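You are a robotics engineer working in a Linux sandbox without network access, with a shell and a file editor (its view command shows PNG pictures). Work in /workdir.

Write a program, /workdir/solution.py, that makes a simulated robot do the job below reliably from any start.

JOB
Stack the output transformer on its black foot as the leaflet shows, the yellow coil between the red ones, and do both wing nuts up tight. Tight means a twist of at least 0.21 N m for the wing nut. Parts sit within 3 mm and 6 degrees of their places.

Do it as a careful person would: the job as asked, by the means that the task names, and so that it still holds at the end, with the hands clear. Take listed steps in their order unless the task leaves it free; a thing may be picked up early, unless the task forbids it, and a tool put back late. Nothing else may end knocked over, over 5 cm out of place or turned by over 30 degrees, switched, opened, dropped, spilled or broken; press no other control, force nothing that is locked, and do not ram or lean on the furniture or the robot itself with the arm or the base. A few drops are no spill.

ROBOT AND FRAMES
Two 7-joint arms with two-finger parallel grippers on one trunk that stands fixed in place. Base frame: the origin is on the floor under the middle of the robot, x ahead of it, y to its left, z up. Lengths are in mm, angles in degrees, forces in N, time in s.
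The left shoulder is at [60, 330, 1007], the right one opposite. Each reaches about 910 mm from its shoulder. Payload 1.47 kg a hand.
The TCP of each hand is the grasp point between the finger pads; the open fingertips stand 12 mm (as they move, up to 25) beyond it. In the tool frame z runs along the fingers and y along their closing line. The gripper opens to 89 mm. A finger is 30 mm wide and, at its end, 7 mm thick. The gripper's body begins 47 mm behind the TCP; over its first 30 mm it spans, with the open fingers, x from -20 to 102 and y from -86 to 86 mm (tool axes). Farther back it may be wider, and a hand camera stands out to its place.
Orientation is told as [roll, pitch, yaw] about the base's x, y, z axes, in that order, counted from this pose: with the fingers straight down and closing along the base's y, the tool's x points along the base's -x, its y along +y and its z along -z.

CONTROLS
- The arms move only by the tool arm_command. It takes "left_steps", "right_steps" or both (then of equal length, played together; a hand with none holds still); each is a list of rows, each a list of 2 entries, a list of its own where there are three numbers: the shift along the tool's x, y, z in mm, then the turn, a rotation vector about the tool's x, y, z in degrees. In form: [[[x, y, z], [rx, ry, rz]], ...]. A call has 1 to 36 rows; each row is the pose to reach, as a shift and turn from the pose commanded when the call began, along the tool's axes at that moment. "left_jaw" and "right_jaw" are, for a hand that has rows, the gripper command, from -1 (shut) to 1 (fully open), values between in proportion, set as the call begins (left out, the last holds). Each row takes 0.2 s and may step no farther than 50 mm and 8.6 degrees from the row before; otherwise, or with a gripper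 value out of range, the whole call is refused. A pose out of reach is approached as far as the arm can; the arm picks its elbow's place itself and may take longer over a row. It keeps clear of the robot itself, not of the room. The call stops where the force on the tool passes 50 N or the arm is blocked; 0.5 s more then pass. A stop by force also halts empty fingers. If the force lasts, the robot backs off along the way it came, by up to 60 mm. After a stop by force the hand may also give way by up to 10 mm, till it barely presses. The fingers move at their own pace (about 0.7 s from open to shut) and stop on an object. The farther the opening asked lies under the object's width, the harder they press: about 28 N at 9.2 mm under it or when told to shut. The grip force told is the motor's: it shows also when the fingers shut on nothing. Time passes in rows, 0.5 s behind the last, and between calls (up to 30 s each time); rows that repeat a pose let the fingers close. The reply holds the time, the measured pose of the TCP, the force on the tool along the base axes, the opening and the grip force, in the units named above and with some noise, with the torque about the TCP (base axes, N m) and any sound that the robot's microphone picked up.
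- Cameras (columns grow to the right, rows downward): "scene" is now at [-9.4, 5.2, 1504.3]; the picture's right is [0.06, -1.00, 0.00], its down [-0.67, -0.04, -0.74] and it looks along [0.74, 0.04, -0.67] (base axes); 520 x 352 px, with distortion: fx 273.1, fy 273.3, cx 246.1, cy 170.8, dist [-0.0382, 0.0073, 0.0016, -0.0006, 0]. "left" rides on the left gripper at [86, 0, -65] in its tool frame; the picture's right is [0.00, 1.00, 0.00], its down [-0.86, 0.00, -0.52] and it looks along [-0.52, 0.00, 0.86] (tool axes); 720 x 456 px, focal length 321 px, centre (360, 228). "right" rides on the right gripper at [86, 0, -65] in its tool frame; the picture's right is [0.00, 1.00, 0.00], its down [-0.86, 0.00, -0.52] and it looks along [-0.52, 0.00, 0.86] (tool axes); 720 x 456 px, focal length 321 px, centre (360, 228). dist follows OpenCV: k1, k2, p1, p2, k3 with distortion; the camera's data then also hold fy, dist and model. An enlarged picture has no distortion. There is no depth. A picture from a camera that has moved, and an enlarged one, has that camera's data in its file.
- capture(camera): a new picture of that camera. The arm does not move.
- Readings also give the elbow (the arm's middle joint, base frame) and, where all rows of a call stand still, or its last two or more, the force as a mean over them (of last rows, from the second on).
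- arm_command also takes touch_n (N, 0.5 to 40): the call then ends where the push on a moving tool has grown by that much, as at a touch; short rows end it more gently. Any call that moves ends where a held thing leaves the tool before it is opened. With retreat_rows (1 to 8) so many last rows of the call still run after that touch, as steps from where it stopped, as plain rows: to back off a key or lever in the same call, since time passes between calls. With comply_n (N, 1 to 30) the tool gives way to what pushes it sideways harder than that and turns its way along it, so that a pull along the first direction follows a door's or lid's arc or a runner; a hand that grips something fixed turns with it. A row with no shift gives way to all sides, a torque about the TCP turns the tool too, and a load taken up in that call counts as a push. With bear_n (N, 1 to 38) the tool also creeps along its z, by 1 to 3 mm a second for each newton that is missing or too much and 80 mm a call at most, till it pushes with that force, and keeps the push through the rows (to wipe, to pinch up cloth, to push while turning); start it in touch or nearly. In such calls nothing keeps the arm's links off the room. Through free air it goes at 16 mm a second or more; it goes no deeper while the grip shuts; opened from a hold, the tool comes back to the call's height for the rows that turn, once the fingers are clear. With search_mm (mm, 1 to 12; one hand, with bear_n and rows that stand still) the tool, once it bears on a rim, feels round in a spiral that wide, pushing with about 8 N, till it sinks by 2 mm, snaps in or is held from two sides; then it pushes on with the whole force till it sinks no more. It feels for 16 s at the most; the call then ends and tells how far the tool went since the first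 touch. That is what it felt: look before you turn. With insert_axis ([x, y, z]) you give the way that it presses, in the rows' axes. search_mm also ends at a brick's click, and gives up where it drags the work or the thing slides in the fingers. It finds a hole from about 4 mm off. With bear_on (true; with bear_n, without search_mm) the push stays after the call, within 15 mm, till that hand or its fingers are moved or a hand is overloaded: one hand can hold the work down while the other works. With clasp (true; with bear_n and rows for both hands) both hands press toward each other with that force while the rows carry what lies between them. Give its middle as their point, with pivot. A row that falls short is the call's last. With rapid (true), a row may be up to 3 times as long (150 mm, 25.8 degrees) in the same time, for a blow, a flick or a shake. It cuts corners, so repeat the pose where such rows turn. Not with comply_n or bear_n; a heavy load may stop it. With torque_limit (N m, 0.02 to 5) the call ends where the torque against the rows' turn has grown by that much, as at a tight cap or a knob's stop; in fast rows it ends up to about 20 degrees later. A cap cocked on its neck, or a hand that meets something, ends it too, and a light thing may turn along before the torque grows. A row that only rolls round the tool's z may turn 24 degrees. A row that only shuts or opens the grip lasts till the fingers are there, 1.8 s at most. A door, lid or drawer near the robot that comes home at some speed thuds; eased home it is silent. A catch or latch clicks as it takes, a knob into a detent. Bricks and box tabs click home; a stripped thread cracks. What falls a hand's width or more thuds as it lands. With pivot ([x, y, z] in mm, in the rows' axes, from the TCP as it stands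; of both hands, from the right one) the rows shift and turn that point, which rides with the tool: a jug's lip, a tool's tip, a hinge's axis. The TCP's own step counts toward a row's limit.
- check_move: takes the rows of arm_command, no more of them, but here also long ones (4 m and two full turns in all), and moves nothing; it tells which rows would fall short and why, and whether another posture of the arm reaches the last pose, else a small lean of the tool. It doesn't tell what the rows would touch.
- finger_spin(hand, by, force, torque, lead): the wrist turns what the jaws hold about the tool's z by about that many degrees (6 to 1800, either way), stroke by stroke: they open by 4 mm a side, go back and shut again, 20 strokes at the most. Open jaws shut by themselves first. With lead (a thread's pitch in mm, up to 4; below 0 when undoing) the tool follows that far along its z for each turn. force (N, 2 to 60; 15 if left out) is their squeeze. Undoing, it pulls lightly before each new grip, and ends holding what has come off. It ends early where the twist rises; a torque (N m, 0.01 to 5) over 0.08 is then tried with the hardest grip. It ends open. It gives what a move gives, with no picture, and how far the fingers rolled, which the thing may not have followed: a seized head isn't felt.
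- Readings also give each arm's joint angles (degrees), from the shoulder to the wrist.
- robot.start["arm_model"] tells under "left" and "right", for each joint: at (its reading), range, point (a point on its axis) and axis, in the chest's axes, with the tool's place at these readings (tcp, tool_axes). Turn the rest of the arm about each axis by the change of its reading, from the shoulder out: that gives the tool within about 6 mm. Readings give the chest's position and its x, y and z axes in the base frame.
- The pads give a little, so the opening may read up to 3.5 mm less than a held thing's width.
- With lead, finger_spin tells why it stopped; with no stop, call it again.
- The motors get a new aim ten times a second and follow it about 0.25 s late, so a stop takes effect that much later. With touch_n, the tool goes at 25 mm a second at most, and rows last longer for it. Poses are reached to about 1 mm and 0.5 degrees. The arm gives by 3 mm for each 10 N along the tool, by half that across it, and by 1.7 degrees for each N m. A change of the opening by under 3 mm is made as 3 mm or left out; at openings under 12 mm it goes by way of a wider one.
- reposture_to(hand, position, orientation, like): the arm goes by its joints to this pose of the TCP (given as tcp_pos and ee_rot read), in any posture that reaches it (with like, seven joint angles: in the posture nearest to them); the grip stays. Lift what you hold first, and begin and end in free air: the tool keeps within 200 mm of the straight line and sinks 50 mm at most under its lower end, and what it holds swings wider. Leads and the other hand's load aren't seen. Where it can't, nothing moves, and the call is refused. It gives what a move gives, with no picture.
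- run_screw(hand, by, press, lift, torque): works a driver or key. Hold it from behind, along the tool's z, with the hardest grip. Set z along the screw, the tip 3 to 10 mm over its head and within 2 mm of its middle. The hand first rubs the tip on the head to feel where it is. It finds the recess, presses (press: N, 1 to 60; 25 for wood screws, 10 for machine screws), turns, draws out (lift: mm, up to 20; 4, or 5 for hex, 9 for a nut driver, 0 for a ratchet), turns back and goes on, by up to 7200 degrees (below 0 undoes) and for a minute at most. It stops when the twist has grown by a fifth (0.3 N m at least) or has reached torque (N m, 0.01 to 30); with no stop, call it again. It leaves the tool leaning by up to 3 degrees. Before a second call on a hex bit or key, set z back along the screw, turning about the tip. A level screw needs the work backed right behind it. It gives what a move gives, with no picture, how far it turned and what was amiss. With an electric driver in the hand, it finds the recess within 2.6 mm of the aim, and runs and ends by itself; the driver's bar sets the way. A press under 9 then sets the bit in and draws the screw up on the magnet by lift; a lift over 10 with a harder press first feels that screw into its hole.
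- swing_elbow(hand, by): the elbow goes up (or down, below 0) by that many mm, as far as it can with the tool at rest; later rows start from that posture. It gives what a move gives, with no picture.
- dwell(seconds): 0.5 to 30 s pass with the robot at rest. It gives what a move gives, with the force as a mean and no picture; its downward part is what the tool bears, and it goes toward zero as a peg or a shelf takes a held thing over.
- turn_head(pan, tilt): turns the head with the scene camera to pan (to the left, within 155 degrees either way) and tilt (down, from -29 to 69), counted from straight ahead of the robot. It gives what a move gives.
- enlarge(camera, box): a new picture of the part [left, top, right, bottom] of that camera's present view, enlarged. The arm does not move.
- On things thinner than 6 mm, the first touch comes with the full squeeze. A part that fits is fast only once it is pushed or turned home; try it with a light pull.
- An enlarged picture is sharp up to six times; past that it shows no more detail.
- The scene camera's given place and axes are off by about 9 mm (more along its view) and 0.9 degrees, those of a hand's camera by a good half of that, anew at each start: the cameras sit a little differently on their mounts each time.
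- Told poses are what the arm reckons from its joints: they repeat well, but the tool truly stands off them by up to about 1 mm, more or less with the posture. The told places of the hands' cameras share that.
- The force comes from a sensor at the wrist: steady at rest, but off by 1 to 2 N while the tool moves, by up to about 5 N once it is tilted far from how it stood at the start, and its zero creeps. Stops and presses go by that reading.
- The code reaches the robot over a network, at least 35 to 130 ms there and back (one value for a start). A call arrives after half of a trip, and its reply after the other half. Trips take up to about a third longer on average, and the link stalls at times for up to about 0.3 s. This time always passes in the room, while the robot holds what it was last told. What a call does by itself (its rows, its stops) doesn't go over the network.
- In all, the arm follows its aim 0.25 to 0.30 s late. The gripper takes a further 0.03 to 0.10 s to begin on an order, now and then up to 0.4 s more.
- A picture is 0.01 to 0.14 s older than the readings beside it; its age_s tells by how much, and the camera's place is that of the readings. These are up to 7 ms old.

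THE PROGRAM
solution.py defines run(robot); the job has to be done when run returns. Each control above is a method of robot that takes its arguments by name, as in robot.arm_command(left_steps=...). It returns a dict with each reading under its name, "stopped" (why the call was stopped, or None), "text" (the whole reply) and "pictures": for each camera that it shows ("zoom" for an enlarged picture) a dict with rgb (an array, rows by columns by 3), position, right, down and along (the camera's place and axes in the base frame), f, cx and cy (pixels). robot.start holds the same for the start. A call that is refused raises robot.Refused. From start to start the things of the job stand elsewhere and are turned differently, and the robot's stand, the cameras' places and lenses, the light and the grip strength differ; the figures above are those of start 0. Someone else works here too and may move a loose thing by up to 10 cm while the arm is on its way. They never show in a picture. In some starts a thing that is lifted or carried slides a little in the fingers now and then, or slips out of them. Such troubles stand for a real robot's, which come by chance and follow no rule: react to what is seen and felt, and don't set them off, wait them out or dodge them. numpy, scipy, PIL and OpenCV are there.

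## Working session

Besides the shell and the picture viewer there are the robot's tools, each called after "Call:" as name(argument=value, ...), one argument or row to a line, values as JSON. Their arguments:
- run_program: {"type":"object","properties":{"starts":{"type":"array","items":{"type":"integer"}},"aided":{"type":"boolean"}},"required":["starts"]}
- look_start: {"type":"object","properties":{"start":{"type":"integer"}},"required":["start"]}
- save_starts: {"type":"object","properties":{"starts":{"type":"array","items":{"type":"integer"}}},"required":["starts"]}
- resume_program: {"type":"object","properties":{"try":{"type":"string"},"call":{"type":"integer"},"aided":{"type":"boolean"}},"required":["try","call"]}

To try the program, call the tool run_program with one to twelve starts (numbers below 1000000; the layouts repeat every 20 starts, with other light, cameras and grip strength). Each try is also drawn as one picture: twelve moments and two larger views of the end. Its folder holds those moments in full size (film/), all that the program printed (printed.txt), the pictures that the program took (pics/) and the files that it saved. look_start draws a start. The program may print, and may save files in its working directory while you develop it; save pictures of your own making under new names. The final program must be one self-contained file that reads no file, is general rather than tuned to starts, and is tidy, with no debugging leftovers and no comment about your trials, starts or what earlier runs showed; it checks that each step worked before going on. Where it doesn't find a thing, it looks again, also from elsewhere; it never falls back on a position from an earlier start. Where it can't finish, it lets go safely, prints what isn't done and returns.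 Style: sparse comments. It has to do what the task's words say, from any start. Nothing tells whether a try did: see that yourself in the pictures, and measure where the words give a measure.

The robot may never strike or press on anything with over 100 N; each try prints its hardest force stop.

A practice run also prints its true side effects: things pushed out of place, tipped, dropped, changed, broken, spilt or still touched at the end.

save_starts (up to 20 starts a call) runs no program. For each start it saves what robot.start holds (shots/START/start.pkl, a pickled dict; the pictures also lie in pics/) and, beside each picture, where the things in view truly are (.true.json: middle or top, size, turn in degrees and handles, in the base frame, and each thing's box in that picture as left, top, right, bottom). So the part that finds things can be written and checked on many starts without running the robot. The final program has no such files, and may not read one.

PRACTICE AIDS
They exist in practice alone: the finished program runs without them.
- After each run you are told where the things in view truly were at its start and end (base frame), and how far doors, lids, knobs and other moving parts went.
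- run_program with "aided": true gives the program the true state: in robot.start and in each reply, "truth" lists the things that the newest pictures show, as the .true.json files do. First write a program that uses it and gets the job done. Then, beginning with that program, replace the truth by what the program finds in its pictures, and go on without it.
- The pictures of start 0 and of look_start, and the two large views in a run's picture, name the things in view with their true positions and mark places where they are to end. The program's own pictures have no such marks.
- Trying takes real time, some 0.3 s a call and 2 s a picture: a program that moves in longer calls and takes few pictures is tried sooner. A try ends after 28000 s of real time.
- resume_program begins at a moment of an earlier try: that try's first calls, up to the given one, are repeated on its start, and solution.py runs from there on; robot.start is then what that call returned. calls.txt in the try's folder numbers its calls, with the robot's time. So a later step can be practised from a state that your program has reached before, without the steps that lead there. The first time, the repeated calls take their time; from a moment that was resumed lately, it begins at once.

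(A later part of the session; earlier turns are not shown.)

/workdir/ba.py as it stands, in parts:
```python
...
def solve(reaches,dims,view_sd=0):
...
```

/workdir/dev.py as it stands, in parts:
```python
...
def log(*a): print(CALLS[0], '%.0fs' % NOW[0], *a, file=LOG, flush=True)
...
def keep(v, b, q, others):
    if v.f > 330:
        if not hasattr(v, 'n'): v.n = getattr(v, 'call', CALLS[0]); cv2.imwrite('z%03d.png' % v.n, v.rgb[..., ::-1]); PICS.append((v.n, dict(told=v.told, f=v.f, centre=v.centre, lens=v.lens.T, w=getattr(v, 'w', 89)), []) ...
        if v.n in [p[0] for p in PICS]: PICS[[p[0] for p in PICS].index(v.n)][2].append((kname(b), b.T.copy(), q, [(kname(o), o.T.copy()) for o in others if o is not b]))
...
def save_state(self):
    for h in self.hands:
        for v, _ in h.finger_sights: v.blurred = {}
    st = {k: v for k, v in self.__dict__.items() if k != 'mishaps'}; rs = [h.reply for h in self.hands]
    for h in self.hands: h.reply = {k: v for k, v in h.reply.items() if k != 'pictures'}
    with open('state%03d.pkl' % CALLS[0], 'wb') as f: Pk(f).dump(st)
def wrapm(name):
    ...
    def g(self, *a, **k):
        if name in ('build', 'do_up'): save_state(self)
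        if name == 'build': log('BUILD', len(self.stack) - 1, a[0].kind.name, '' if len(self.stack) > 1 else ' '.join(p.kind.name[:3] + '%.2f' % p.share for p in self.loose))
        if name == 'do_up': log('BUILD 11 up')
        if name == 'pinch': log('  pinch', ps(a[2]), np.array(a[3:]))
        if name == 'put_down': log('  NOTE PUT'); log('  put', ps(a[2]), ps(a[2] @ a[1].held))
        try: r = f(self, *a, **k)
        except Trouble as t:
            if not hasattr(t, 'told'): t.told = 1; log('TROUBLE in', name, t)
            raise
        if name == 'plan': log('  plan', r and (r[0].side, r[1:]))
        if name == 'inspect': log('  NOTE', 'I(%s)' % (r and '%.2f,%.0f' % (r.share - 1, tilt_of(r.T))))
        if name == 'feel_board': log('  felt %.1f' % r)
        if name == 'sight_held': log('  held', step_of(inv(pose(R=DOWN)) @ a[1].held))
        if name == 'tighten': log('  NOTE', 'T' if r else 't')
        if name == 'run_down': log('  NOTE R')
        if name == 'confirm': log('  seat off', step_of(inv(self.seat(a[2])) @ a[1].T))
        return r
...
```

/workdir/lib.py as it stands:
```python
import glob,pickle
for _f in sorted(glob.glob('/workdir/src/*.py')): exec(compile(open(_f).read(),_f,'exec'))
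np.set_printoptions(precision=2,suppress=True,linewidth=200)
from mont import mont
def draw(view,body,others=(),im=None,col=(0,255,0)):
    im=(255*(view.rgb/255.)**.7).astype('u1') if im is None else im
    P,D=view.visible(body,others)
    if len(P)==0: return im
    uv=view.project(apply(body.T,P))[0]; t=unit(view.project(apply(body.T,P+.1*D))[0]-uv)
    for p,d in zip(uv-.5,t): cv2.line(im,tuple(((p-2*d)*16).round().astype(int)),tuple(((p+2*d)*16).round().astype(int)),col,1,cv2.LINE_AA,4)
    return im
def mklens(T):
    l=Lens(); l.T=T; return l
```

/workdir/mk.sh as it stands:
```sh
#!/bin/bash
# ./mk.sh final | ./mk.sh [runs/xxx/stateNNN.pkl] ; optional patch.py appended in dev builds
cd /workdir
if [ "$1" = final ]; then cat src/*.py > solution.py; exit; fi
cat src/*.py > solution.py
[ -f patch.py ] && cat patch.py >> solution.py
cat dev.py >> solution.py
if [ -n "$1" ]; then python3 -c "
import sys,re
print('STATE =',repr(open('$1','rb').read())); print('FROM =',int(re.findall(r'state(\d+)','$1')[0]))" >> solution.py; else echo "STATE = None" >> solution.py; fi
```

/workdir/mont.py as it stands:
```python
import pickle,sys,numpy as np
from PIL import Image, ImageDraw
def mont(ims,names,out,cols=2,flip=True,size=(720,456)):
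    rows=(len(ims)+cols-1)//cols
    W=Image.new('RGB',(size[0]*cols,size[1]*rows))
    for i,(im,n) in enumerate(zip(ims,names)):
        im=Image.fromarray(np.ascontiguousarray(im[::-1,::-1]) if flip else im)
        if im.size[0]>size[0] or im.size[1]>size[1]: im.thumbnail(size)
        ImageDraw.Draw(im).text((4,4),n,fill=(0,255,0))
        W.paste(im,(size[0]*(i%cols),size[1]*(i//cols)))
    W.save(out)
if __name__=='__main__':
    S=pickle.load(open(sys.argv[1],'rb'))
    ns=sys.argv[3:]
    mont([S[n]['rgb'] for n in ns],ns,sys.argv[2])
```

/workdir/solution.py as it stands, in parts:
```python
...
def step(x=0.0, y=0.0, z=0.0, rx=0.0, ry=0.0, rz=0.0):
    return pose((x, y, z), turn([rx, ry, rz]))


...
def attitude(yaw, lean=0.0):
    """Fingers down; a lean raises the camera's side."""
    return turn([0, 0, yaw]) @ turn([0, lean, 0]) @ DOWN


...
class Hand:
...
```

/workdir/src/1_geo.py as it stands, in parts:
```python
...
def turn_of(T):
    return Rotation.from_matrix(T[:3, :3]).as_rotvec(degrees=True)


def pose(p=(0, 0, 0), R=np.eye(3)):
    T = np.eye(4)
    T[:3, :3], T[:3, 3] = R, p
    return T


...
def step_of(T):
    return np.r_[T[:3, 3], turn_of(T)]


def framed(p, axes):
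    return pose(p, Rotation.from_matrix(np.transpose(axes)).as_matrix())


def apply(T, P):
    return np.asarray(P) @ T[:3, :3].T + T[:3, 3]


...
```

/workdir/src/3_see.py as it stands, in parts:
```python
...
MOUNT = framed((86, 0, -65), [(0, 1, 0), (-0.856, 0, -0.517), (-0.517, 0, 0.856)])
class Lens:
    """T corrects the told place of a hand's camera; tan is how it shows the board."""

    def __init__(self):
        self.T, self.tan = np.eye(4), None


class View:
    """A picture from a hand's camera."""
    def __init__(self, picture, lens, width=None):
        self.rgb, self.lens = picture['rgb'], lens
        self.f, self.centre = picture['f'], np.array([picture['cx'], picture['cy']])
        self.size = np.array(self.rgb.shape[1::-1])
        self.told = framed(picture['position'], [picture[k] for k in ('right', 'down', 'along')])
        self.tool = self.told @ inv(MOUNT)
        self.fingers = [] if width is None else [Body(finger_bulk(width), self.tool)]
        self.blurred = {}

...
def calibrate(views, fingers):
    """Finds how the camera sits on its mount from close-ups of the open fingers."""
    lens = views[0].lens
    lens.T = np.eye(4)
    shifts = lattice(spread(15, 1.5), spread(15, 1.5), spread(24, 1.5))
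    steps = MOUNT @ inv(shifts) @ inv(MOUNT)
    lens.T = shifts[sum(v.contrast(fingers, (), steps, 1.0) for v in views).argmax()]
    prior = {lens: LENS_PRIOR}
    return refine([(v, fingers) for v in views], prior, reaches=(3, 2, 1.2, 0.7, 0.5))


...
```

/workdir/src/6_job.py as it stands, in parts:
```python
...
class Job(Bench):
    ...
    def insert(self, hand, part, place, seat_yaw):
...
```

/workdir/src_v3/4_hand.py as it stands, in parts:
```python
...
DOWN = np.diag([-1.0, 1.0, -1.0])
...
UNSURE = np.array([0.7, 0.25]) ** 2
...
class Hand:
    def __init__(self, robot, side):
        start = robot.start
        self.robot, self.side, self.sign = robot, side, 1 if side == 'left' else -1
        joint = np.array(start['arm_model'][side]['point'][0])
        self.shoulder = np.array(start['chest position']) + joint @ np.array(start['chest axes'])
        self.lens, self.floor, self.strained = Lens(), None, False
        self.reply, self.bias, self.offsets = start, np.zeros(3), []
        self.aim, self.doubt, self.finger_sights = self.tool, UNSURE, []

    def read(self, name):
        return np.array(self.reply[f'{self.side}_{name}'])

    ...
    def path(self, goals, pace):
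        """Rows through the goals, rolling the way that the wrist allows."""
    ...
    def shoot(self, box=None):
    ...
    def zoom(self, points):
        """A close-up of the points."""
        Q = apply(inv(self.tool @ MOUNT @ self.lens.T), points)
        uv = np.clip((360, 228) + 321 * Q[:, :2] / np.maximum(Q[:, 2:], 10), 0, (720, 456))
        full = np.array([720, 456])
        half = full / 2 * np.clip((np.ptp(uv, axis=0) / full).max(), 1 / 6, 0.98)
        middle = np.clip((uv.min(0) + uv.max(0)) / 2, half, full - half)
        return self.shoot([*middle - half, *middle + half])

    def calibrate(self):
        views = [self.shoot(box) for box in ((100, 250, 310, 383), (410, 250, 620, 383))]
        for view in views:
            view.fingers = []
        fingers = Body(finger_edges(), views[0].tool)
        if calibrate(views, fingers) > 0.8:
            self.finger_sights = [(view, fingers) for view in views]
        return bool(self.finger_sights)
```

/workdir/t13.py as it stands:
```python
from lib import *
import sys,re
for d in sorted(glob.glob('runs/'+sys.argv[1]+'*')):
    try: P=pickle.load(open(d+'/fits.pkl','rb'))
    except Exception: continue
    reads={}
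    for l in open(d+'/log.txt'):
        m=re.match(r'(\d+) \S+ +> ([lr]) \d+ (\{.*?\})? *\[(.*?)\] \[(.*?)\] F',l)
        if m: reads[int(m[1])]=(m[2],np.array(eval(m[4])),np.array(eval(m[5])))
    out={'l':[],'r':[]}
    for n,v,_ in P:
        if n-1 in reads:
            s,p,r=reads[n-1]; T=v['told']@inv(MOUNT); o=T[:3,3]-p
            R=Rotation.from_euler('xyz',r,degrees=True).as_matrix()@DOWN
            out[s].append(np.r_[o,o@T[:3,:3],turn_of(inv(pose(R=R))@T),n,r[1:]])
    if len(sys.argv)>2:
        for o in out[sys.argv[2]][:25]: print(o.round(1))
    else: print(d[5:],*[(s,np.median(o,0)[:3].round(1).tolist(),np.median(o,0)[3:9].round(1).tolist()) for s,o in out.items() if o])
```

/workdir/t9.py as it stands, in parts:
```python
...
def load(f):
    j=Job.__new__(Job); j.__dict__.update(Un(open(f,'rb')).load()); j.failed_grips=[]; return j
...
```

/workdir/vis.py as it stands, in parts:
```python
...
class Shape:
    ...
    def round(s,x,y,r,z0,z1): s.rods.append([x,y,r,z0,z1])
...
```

```bash
cd /workdir && cat > t14.py <<'E'
from lib import *
for f in sorted(glob.glob('shots/*/start.pkl'),key=lambda f:int(f.split('/')[1])):
    s=pickle.load(open(f,'rb')); o=[]
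    for side in ('left','right'):
        p=s['pictures'][side]; told=framed(p['position'],[p[k] for k in ('right','down','along')])
        R=Rotation.from_euler('xyz',s[side+'_ee_rot'],degrees=True).as_matrix()@DOWN
        tool=pose(s[side+'_tcp_pos'],R); m=s['arm_model'][side]
        chest=framed(s['chest position'],s['chest axes']); model=chest@framed(m['tcp'],m['tool_axes'])
        d=step_of(inv(tool)@told@inv(MOUNT)); e=step_of(inv(model)@told@inv(MOUNT))
        o.append(' '.join('%5.1f'%v for v in d)+' |'+' '.join('%5.1f'%v for v in e[:3]))
    print(f.split('/')[1].rjust(3),' || '.join(o),s['chest position'])
E
python3 t14.py; python3 t13.py 05 | awk '{print}' | cut -c1-130 | head -0; for p in 03 04 052 053; do python3 t13.py $p 2>/dev/null; done | python3 -c "
import sys,re
n=0
for l in sys.stdin:
    v=[float(x) for x in re.findall(r'-?\d+\.\d',l)]; n+=1
    if v and max(map(abs,v))>1.7: print(l[:150])
print(n)"
```

```text
  0   0.2   1.0   0.5  -0.0   0.1  -0.1 |  0.3   0.9   0.6 ||   0.5   0.8   0.0  -0.1   0.0  -0.0 |  0.6   0.9   0.2 [0.1, 0.0, 1007.1]
  1  -0.6   0.1   0.4   0.0  -0.0   0.0 | -0.5   0.0   0.5 ||  -0.2  -0.3   0.2   0.0  -0.0   0.0 | -0.3  -0.0   0.2 [-0.0, -0.1, 1007.1]
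  2   0.8  -0.5   0.6  -0.1   0.0   0.1 |  1.0  -0.6   0.6 ||   0.5  -0.3   0.4  -0.1   0.1   0.0 |  0.8  -0.5   0.1 [0.1, 0.1, 1006.9]
  3   1.3   0.3   0.3  -0.0  -0.1   0.0 |  1.2   0.2   0.4 ||   1.2   0.3   0.2  -0.1  -0.1  -0.0 |  1.0   0.2  -0.1 [-0.0, 0.1, 1006.9]
  4   1.3  -0.2   0.7   0.0   0.1  -0.0 |  1.4   0.1   0.7 ||   1.4  -0.0  -0.2  -0.0   0.0  -0.1 |  1.5  -0.0  -0.0 [-0.0, -0.1, 1007.1]
  5  -0.4   0.3   0.5  -0.0  -0.1  -0.0 | -0.4   0.5   0.3 ||  -0.4   0.4  -0.1  -0.1  -0.1  -0.0 | -0.6   0.6  -0.3 [0.0, -0.1, 1006.9]
  6   1.0   0.7   0.7   0.1   0.1   0.0 |  0.7   0.7   0.7 ||   0.8   0.7  -0.0   0.1   0.0   0.0 |  0.6   0.6   0.1 [-0.1, 0.1, 1007.0]
  7  -0.2  -0.6   0.4  -0.0  -0.1  -0.1 | -0.0  -0.7   0.5 ||  -0.6  -0.5   0.1  -0.0  -0.1  -0.1 | -0.3  -0.7   0.0 [0.1, 0.1, 1007.0]
  8   0.9  -0.7   0.6   0.0  -0.1   0.0 |  1.1  -0.6   0.7 ||   1.1  -0.5   0.3   0.0   0.0   0.0 |  1.4  -0.4   0.4 [0.2, 0.0, 1007.1]
  9   1.2  -0.3   0.5  -0.1   0.1   0.0 |  1.2  -0.2   0.7 ||   1.0  -0.2   0.3  -0.1   0.1  -0.0 |  1.2  -0.2   0.3 [0.1, -0.1, 1007.0]
 10  -0.3  -0.4   0.4   0.0   0.0  -0.0 | -0.4  -0.4   0.5 ||  -0.4  -0.5   0.3   0.1  -0.0  -0.0 | -0.4  -0.5   0.3 [-0.1, -0.0, 1007.0]
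 11   0.8  -0.6   0.5   0.1  -0.1   0.0 |  1.0  -0.4   0.7 ||   0.8  -0.4  -0.1   0.1  -0.0  -0.0 |  1.0  -0.3   0.0 [0.1, -0.2, 1007.1]
 12  -0.1   0.5   0.5   0.0   0.0   0.0 | -0.0   0.5   0.6 ||  -0.2   0.5   0.1   0.0   0.0   0.0 | -0.1   0.6   0.1 [0.1, 0.0, 1007.0]
 13   0.8   0.5   0.4   0.0  -0.1   0.1 |  0.7   0.5   0.4 ||   0.9   0.4   0.1  -0.1  -0.0   0.1 |  0.9   0.4   0.1 [-0.0, 0.0, 1007.0]
 14   1.0   0.4   0.5   0.1  -0.0   0.0 |  1.0   0.5   0.5 ||   0.8   0.2  -0.2   0.0   0.0   0.0 |  1.0   0.3   0.0 [-0.1, -0.1, 1007.0]
 15   0.5   1.0   0.5  -0.0  -0.0  -0.0 |  0.5   1.1   0.7 ||   0.6   0.7   0.2  -0.0   0.0   0.0 |  0.7   0.9   0.4 [-0.0, -0.1, 1007.2]
 16   0.7   0.4   0.6   0.1   0.0   0.1 |  0.7   0.2   0.3 ||   1.1   0.2  -0.1   0.1  -0.0   0.1 |  1.0   0.0  -0.2 [-0.0, 0.2, 1006.9]
 17  -0.2   0.3   0.4  -0.1  -0.1   0.0 | -0.3   0.3   0.3 ||  -0.3  -0.2  -0.0  -0.0  -0.1   0.1 | -0.3   0.1  -0.1 [0.1, -0.1, 1007.0]
 18   0.8   0.5   0.6   0.0  -0.1  -0.0 |  0.9   0.7   0.4 ||   1.1   0.4   0.1   0.0  -0.0  -0.1 |  0.9   0.5  -0.1 [0.0, -0.2, 1006.8]
 19  -0.3   0.1   0.4  -0.0  -0.1   0.0 | -0.1  -0.0   0.4 ||  -0.1   0.1   0.0  -0.0  -0.1   0.0 | -0.1   0.0   0.0 [0.3, 0.1, 1007.0]
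141   0.3   0.7   0.6  -0.0  -0.0   0.0 |  0.3   0.6   0.6 ||  -2.4   0.7   4.5   0.0  -0.1  -0.0 | -2.1   0.9   4.4 [0.1, 0.0, 1007.0]
161   1.4   0.1   0.6  -0.1  -0.0   0.1 |  1.3   0.0   0.5 ||   1.1   0.1   0.0  -0.1   0.0   0.1 |  1.3  -0.1   0.1 [0.1, 0.1, 1007.0]
181   0.6   0.6   0.5   0.0   0.1  -0.1 |  0.4   0.6   0.7 ||   0.5   0.5   0.5  -0.1   0.1  -0.0 |  0.5   0.6   0.4 [-0.3, 0.0, 1007.0]
201   0.9  -0.9   0.7  -0.1   0.0   0.1 |  1.2  -1.0   0.8 ||   0.7  -0.7   0.3  -0.1   0.0   0.1 |  0.8  -0.7   0.4 [0.1, 0.0, 1007.1]
202   0.9   0.2   0.2  -0.1   0.0   0.0 |  1.0   0.2   0.5 ||   0.9   0.3   0.1  -0.0   0.1   0.0 |  1.0   0.1   0.3 [0.1, 0.0, 1007.1]
203  -0.4  -1.1   0.7  -0.0   0.0   0.0 | -0.3  -0.7   0.7 ||  -0.3  -0.9   0.1   0.0   0.1   0.0 | -0.4  -0.5   0.0 [0.0, -0.2, 1007.0]
204   0.5  -0.8   0.5   0.0  -0.0  -0.0 |  0.5  -0.9   0.4 ||   0.3  -0.5   0.2  -0.0  -0.1   0.0 |  0.4  -0.6   0.1 [-0.1, 0.1, 1007.0]
205  -0.6  -0.5   0.3   0.0  -0.1  -0.0 | -0.5  -0.8   0.4 ||  -0.2  -0.3  -0.1  -0.0  -0.1  -0.0 | -0.1  -0.6   0.0 [0.1, 0.2, 1007.0]
206   1.2  -0.6   0.9  -0.1   0.1  -0.1 |  1.4  -0.7   0.7 ||   0.6  -0.8   0.1   0.0   0.1  -0.0 |  0.8  -0.7   0.2 [0.2, 0.0, 1007.0]
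207   0.7   0.5   0.8  -0.0  -0.0   0.0 |  0.6   0.4   0.8 ||   1.0   0.5   0.1  -0.1  -0.1  -0.0 |  1.0   0.4   0.2 [-0.0, 0.1, 1007.1]
208   1.0   0.4   0.7  -0.0   0.0   0.0 |  1.0   0.4   0.8 ||   1.0   0.6  -0.0   0.0   0.1   0.0 |  1.0   0.3   0.1 [0.0, 0.0, 1007.0]
209  -0.4  -0.7   0.4   0.0   0.0   0.1 | -0.4  -0.6   0.4 ||   1.6  -0.7   1.3  -0.0   0.1   0.1 |  1.5  -0.7   1.2 [-0.1, -0.0, 1006.9]
210   0.8   0.3   0.3  -0.0   0.1   0.1 |  0.8   0.2   0.4 ||   1.0   0.4   0.2  -0.0   0.0   0.1 |  1.0   0.1   0.2 [0.0, 0.1, 1007.0]
211  -0.2  -0.4   0.8  -0.1  -0.0   0.1 | -0.2  -0.4   0.6 ||   0.0  -0.4   0.1  -0.1   0.0   0.1 | -0.3  -0.4   0.1 [-0.1, -0.1, 1007.0]
212   0.9  -0.4   0.6  -0.0   0.0  -0.0 |  0.8  -0.4   0.6 ||   0.9  -0.3   0.3  -0.0   0.1  -0.0 |  0.8  -0.2   0.2 [-0.1, -0.0, 1007.0]
213   1.1  -0.7   0.7   0.0   0.0   0.0 |  0.9  -0.7   0.8 ||   1.3  -0.7  -0.1   0.0   0.0   0.0 |  1.2  -0.7   0.1 [-0.1, -0.0, 1007.0]
214  -0.5   0.3   0.3   0.0  -0.1   0.1 | -0.4   0.3   0.3 ||  -0.2   0.6   0.1  -0.0  -0.1   0.1 | -0.3   0.4   0.0 [0.0, 0.1, 1007.0]
215   0.7   0.8   0.6  -0.0   0.0   0.0 |  0.7   0.9   0.7 ||   0.9   0.9   0.1  -0.0   0.1  -0.0 |  0.8   0.9   0.1 [-0.1, -0.2, 1007.0]
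216   1.2  -0.1   0.3   0.1  -0.0   0.0 |  1.3  -0.0   0.5 ||   1.1  -0.2   0.1   0.1   0.0   0.0 |  1.4  -0.1   0.2 [0.1, -0.0, 1007.0]
217  -0.8  -0.2   0.4   0.0   0.0  -0.1 | -0.6  -0.3   0.4 ||  -0.6   0.1  -0.1  -0.0  -0.0  -0.0 | -0.5  -0.0   0.0 [0.1, 0.1, 1007.0]
052_start87 ('l', [-1.0, 0.5, -2.9], [-1.5, -0.3, 2.9, 0.1, 0.0, -0.0]) ('r', [-0.4, 0.3, -0.3], [-0.0, -0.2, 0.3, 0.1, 0.0, -0.0])

052_start93 ('l', [0.8, 1.1, -4.6], [-2.1, -0.7, 4.3, 0.1, -0.0, -0.1]) ('r', [1.0, 0.3, -0.1], [1.0, 0.4, 0.2, 0.0, 0.0, -0.1])

053_start87 ('l', [-0.6, 0.9, -2.9], [-1.5, 0.5, 2.7, 0.0, -0.1, -0.0]) ('r', [-0.4, 0.4, -0.2], [-0.0, -0.4, 0.2, 0.1, 0.1, -0.0])

46
```

```bash
cd /workdir && python3 - <<'E'
p='src/3_see.py'; s=open(p).read()
def rep(a,b):
    global s
    assert s.count(a)==1,a
    s=s.replace(a,b)
rep('''    """T corrects the told place of a hand's camera; tan is how it shows the board."""

    def __init__(self):
        self.T, self.tan = np.eye(4), None
''','''    """mount is the told place of a hand's camera on the tool and T corrects it; tan is how it shows the board."""

    def __init__(self):
        self.mount, self.T, self.tan = MOUNT, np.eye(4), None
''')
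rep("self.tool = self.told @ inv(MOUNT)","self.tool = self.told @ inv(lens.mount)")
rep("steps = MOUNT @ inv(shifts) @ inv(MOUNT)","steps = lens.mount @ inv(shifts) @ inv(lens.mount)")
open(p,'w').write(s)

p='src/4_hand.py'; s=open(p).read()
rep('''        self.aim, self.doubt, self.finger_sights = self.tool, UNSURE, []
''','''        self.aim, self.doubt, self.finger_sights = self.tool, UNSURE, []
        self.first_view = View(start['pictures'][side], self.lens)
''')
rep('''        Q = apply(inv(self.tool @ MOUNT @ self.lens.T), points)
        uv = np.clip((360, 228) + 321 * Q[:, :2] / np.maximum(Q[:, 2:], 10), 0, (720, 456))
        full = np.array([720, 456])
''','''        Q, full = apply(inv(self.tool @ self.lens.mount @ self.lens.T), points), self.first_view.size
        uv = np.clip(self.first_view.centre + self.first_view.f * Q[:, :2] / np.maximum(Q[:, 2:], 10), 0, full)
''')
rep('''    def calibrate(self):
''','''    def find_mount(self):
        """Of the gap between the camera's and the tool's told places, the mount's share turns with the tool.
        Needs the hand turned away from how it stood at first."""
        tools = [view.told @ inv(MOUNT) for view in (self.first_view, self.shoot())]
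        readings = self.robot.start[f'{self.side}_tcp_pos'], self.read('tcp_pos')
        A = np.vstack([np.c_[T[:3, :3], np.eye(3)] for T in tools] + [np.diag([0.03, 0.03, 0.03, 0.1, 0.1, 1])])
        gaps = np.concatenate([T[:3, 3] - tcp for T, tcp in zip(tools, readings)] + [np.zeros(6)])
        self.lens.mount, self.offsets = pose(np.linalg.solve(A.T @ A, A.T @ gaps)[:3]) @ MOUNT, []

    def calibrate(self):
        self.find_mount()
''')
open(p,'w').write(s)

p='dev.py'; s=open(p).read()
rep("        for v, _ in h.finger_sights: v.blurred = {}\n","        for v, _ in h.finger_sights: v.blurred = {}\n")
rep("        if name == 'feel_board': log('  felt %.1f' % r)\n","        if name == 'feel_board': log('  felt %.1f' % r, a[0].side, 'mount', (a[0].lens.mount @ inv(MOUNT))[:3, 3], 'bias', a[0].bias, 'lens', step_of(a[0].lens.T))\n")
rep("lens=v.lens.T, w=","lens=v.lens.T, mount=v.lens.mount, w=")
open(p,'w').write(s)
E
grep -n "MOUNT" src/*.py; awk 'length>120{print FILENAME": "FNR}' src/*.py
python3 - <<'E'
import sys; sys.path.insert(0,'/workdir')
from lib import *
import json
w=[]
for f in glob.glob('runs/*/pics/000_left.json')+glob.glob('runs/*/pics/000_right.json'):
    j=json.load(open(f)); T=framed(j['position'],[j[k] for k in ('right','down','along')])@inv(MOUNT)
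    w.append((norm(turn_of(inv(pose(R=DOWN))@T)),f))
w.sort(); print(len(w),[(round(a,2),f[5:20]) for a,f in w[-40::4]],w[len(w)//2][0])
E
```

```text
src/3_see.py:5:MOUNT = framed((86, 0, -65), [(0, 1, 0), (-0.856, 0, -0.517), (-0.517, 0, 0.856)])
src/3_see.py:12:        self.mount, self.T, self.tan = MOUNT, np.eye(4), None
src/4_hand.py:191:        tools = [view.told @ inv(MOUNT) for view in (self.first_view, self.shoot())]
src/4_hand.py:195:        self.lens.mount, self.offsets = pose(np.linalg.solve(A.T @ A, A.T @ gaps)[:3]) @ MOUNT, []
316 [(np.float64(0.24), '040_start61/pic'), (np.float64(0.24), '053_start79/pic'), (np.float64(0.25), '040_start67/pic'), (np.float64(0.27), '008_start119/pi'), (np.float64(0.28), '053_start87/pic'), (np.float64(0.32), '052_start91/pic'), (np.float64(0.35), '008_start106/pi'), (np.float64(0.42), '028_start44/pic'), (np.float64(0.43), '021_start3/pics'), (np.float64(0.46), '019_start10/pic')] 0.13508388671082006
```

Call:
save_starts(
  starts=[300,301,302,303,304,305,306,307,308,309,310,311,312,313,314,315,316,317,318,319],
)

```text
shots/300: start.pkl, pics/000_scene.true.json, pics/000_right.true.json, pics/000_left.true.json
shots/301: start.pkl, pics/000_scene.true.json, pics/000_right.true.json, pics/000_left.true.json
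shots/302: start.pkl, pics/000_scene.true.json, pics/000_right.true.json, pics/000_left.true.json
shots/303: start.pkl, pics/000_scene.true.json, pics/000_right.true.json, pics/000_left.true.json
shots/304: start.pkl, pics/000_scene.true.json, pics/000_right.true.json, pics/000_left.true.json
shots/305: start.pkl, pics/000_scene.true.json, pics/000_right.true.json, pics/000_left.true.json
shots/306: start.pkl, pics/000_scene.true.json, pics/000_right.true.json, pics/000_left.true.json
shots/307: start.pkl, pics/000_scene.true.json, pics/000_right.true.json, pics/000_left.true.json
shots/308: start.pkl, pics/000_scene.true.json, pics/000_right.true.json, pics/000_left.true.json
shots/309: start.pkl, pics/000_scene.true.json, pics/000_right.true.json, pics/000_left.true.json
shots/310: start.pkl, pics/000_scene.true.json, pics/000_right.true.json, pics/000_left.true.json
shots/311: start.pkl, pics/000_scene.true.json, pics/000_right.true.json, pics/000_left.true.json
shots/312: start.pkl, pics/000_scene.true.json, pics/000_right.true.json, pics/000_left.true.json
shots/313: start.pkl, pics/000_scene.true.json, pics/000_right.true.json, pics/000_left.true.json
shots/314: start.pkl, pics/000_scene.true.json, pics/000_right.true.json, pics/000_left.true.json
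shots/315: start.pkl, pics/000_scene.true.json, pics/000_right.true.json, pics/000_left.true.json
shots/316: start.pkl, pics/000_scene.true.json, pics/000_right.true.json, pics/000_left.true.json
shots/317: start.pkl, pics/000_scene.true.json, pics/000_right.true.json, pics/000_left.true.json
shots/318: start.pkl, pics/000_scene.true.json, pics/000_right.true.json, pics/000_left.true.json
shots/319: start.pkl, pics/000_scene.true.json, pics/000_right.true.json, pics/000_left.true.json
```

Call:
save_starts(
  starts=[320,321,322,323,324,325,326,327,328,329,330,331,332,333,334,335,336,337,338,339],
)

```text
shots/320: start.pkl, pics/000_scene.true.json, pics/000_right.true.json, pics/000_left.true.json
shots/321: start.pkl, pics/000_scene.true.json, pics/000_right.true.json, pics/000_left.true.json
shots/322: start.pkl, pics/000_scene.true.json, pics/000_right.true.json, pics/000_left.true.json
shots/323: start.pkl, pics/000_scene.true.json, pics/000_right.true.json, pics/000_left.true.json
shots/324: start.pkl, pics/000_scene.true.json, pics/000_right.true.json, pics/000_left.true.json
shots/325: start.pkl, pics/000_scene.true.json, pics/000_right.true.json, pics/000_left.true.json
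shots/326: start.pkl, pics/000_scene.true.json, pics/000_right.true.json, pics/000_left.true.json
shots/327: start.pkl, pics/000_scene.true.json, pics/000_right.true.json, pics/000_left.true.json
shots/328: start.pkl, pics/000_scene.true.json, pics/000_right.true.json, pics/000_left.true.json
shots/329: start.pkl, pics/000_scene.true.json, pics/000_right.true.json, pics/000_left.true.json
shots/330: start.pkl, pics/000_scene.true.json, pics/000_right.true.json, pics/000_left.true.json
shots/331: start.pkl, pics/000_scene.true.json, pics/000_right.true.json, pics/000_left.true.json
shots/332: start.pkl, pics/000_scene.true.json, pics/000_right.true.json, pics/000_left.true.json
shots/333: start.pkl, pics/000_scene.true.json, pics/000_right.true.json, pics/000_left.true.json
shots/334: start.pkl, pics/000_scene.true.json, pics/000_right.true.json, pics/000_left.true.json
shots/335: start.pkl, pics/000_scene.true.json, pics/000_right.true.json, pics/000_left.true.json
shots/336: start.pkl, pics/000_scene.true.json, pics/000_right.true.json, pics/000_left.true.json
shots/337: start.pkl, pics/000_scene.true.json, pics/000_right.true.json, pics/000_left.true.json
shots/338: start.pkl, pics/000_scene.true.json, pics/000_right.true.json, pics/000_left.true.json
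shots/339: start.pkl, pics/000_scene.true.json, pics/000_right.true.json, pics/000_left.true.json
```

Call:
save_starts(
  starts=[340,341,342,343,344,345,346,347,348,349,350,351,352,353,354,355,356,357,358,359],
)

```text
shots/340: start.pkl, pics/000_scene.true.json, pics/000_right.true.json, pics/000_left.true.json
shots/341: start.pkl, pics/000_scene.true.json, pics/000_right.true.json, pics/000_left.true.json
shots/342: start.pkl, pics/000_scene.true.json, pics/000_right.true.json, pics/000_left.true.json
shots/343: start.pkl, pics/000_scene.true.json, pics/000_right.true.json, pics/000_left.true.json
shots/344: start.pkl, pics/000_scene.true.json, pics/000_right.true.json, pics/000_left.true.json
shots/345: start.pkl, pics/000_scene.true.json, pics/000_right.true.json, pics/000_left.true.json
shots/346: start.pkl, pics/000_scene.true.json, pics/000_right.true.json, pics/000_left.true.json
shots/347: start.pkl, pics/000_scene.true.json, pics/000_right.true.json, pics/000_left.true.json
shots/348: start.pkl, pics/000_scene.true.json, pics/000_right.true.json, pics/000_left.true.json
shots/349: start.pkl, pics/000_scene.true.json, pics/000_right.true.json, pics/000_left.true.json
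shots/350: start.pkl, pics/000_scene.true.json, pics/000_right.true.json, pics/000_left.true.json
shots/351: start.pkl, pics/000_scene.true.json, pics/000_right.true.json, pics/000_left.true.json
shots/352: start.pkl, pics/000_scene.true.json, pics/000_right.true.json, pics/000_left.true.json
shots/353: start.pkl, pics/000_scene.true.json, pics/000_right.true.json, pics/000_left.true.json
shots/354: start.pkl, pics/000_scene.true.json, pics/000_right.true.json, pics/000_left.true.json
shots/355: start.pkl, pics/000_scene.true.json, pics/000_right.true.json, pics/000_left.true.json
shots/356: start.pkl, pics/000_scene.true.json, pics/000_right.true.json, pics/000_left.true.json
shots/357: start.pkl, pics/000_scene.true.json, pics/000_right.true.json, pics/000_left.true.json
shots/358: start.pkl, pics/000_scene.true.json, pics/000_right.true.json, pics/000_left.true.json
shots/359: start.pkl, pics/000_scene.true.json, pics/000_right.true.json, pics/000_left.true.json
```

```bash
cd /workdir && python3 t14.py | python3 -c "
import sys,re
n=0
for l in sys.stdin:
    v=[float(x) for x in re.findall(r'-?\d+\.\d',l)]; n+=1
    if max(abs(v[i]-v[9+i]) for i in range(3))>1.0 or max(map(abs,v[3:6]+v[12:15]))>0.25: print(l.rstrip())
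print(n)"
```

```text
141   0.3   0.7   0.6  -0.0  -0.0   0.0 |  0.3   0.6   0.6 ||  -2.4   0.7   4.5   0.0  -0.1  -0.0 | -2.1   0.9   4.4 [0.1, 0.0, 1007.0]
209  -0.4  -0.7   0.4   0.0   0.0   0.1 | -0.4  -0.6   0.4 ||   1.6  -0.7   1.3  -0.0   0.1   0.1 |  1.5  -0.7   1.2 [-0.1, -0.0, 1006.9]
325  -1.3   0.0   4.9  -0.1   0.0   0.0 | -1.2  -0.2   5.1 ||   1.4   0.0   0.1  -0.1   0.1  -0.0 |  1.4  -0.3   0.4 [0.1, 0.1, 1007.2]
331  -0.5  -0.3   0.6   0.0  -0.1   0.0 | -0.5  -0.4   0.6 ||   2.9  -0.6   1.8   0.0  -0.0   0.1 |  2.9  -0.5   2.0 [0.0, 0.0, 1007.1]
335   0.4  -0.8   0.6  -0.0  -0.0  -0.0 |  0.6  -0.9   0.3 ||   3.1  -0.5   1.5  -0.1   0.0   0.0 |  3.2  -0.8   1.4 [0.1, 0.1, 1006.8]
336   0.2   0.7   0.9  -0.1  -0.1  -0.1 | -0.0   0.9   0.9 ||   0.0   0.5  -0.2  -0.0  -0.0  -0.1 |  0.1   0.8  -0.1 [-0.1, -0.1, 1007.0]
352   0.4  -1.1   0.5   0.3   0.0   0.1 |  0.1  -1.1   0.5 ||  -1.2  -1.2   2.4   0.3   0.0   0.1 | -1.1  -0.9   2.2 [0.0, -0.1, 1006.9]
359  -0.0  -0.0   3.2   0.1   0.1   0.1 | -0.1   0.0   3.0 ||   1.3  -0.2  -0.1   0.0   0.0   0.1 |  1.2  -0.0  -0.0 [-0.1, -0.0, 1006.9]
100
```

```bash
cd /workdir && ./mk.sh && python3 -c "import ast;ast.parse(open('solution.py').read())" && python3 - <<'E'
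import sys; sys.path.insert(0,'/workdir')
from lib import *
# offline check of the estimator with a made-up second picture
s=pickle.load(open('shots/141/start.pkl','rb'))
class R:
    start=s
    def capture(self,camera):
        T=pose((660,-250,995),attitude(180,22)); told=pose((-0.3,0.7,0))@T@step(-2.7,0,4.4)@MOUNT
        p=dict(s['pictures'][camera],position=told[:3,3],right=told[:3,0],down=told[:3,1],along=told[:3,2])
        return {'pictures':{camera:p}}
h=Hand(R(),'right'); h.reply=dict(s,right_tcp_pos=[660,-250,995],right_ee_rot=[0,22,180])
h.find_mount(); print((h.lens.mount@inv(MOUNT))[:3,3],h.bias); h.shoot(); print(h.bias)
E
```

```text
[-2.68  0.02  4.47] [-1.16  0.7  -5.09]
[-0.34  0.72  0.06]
```

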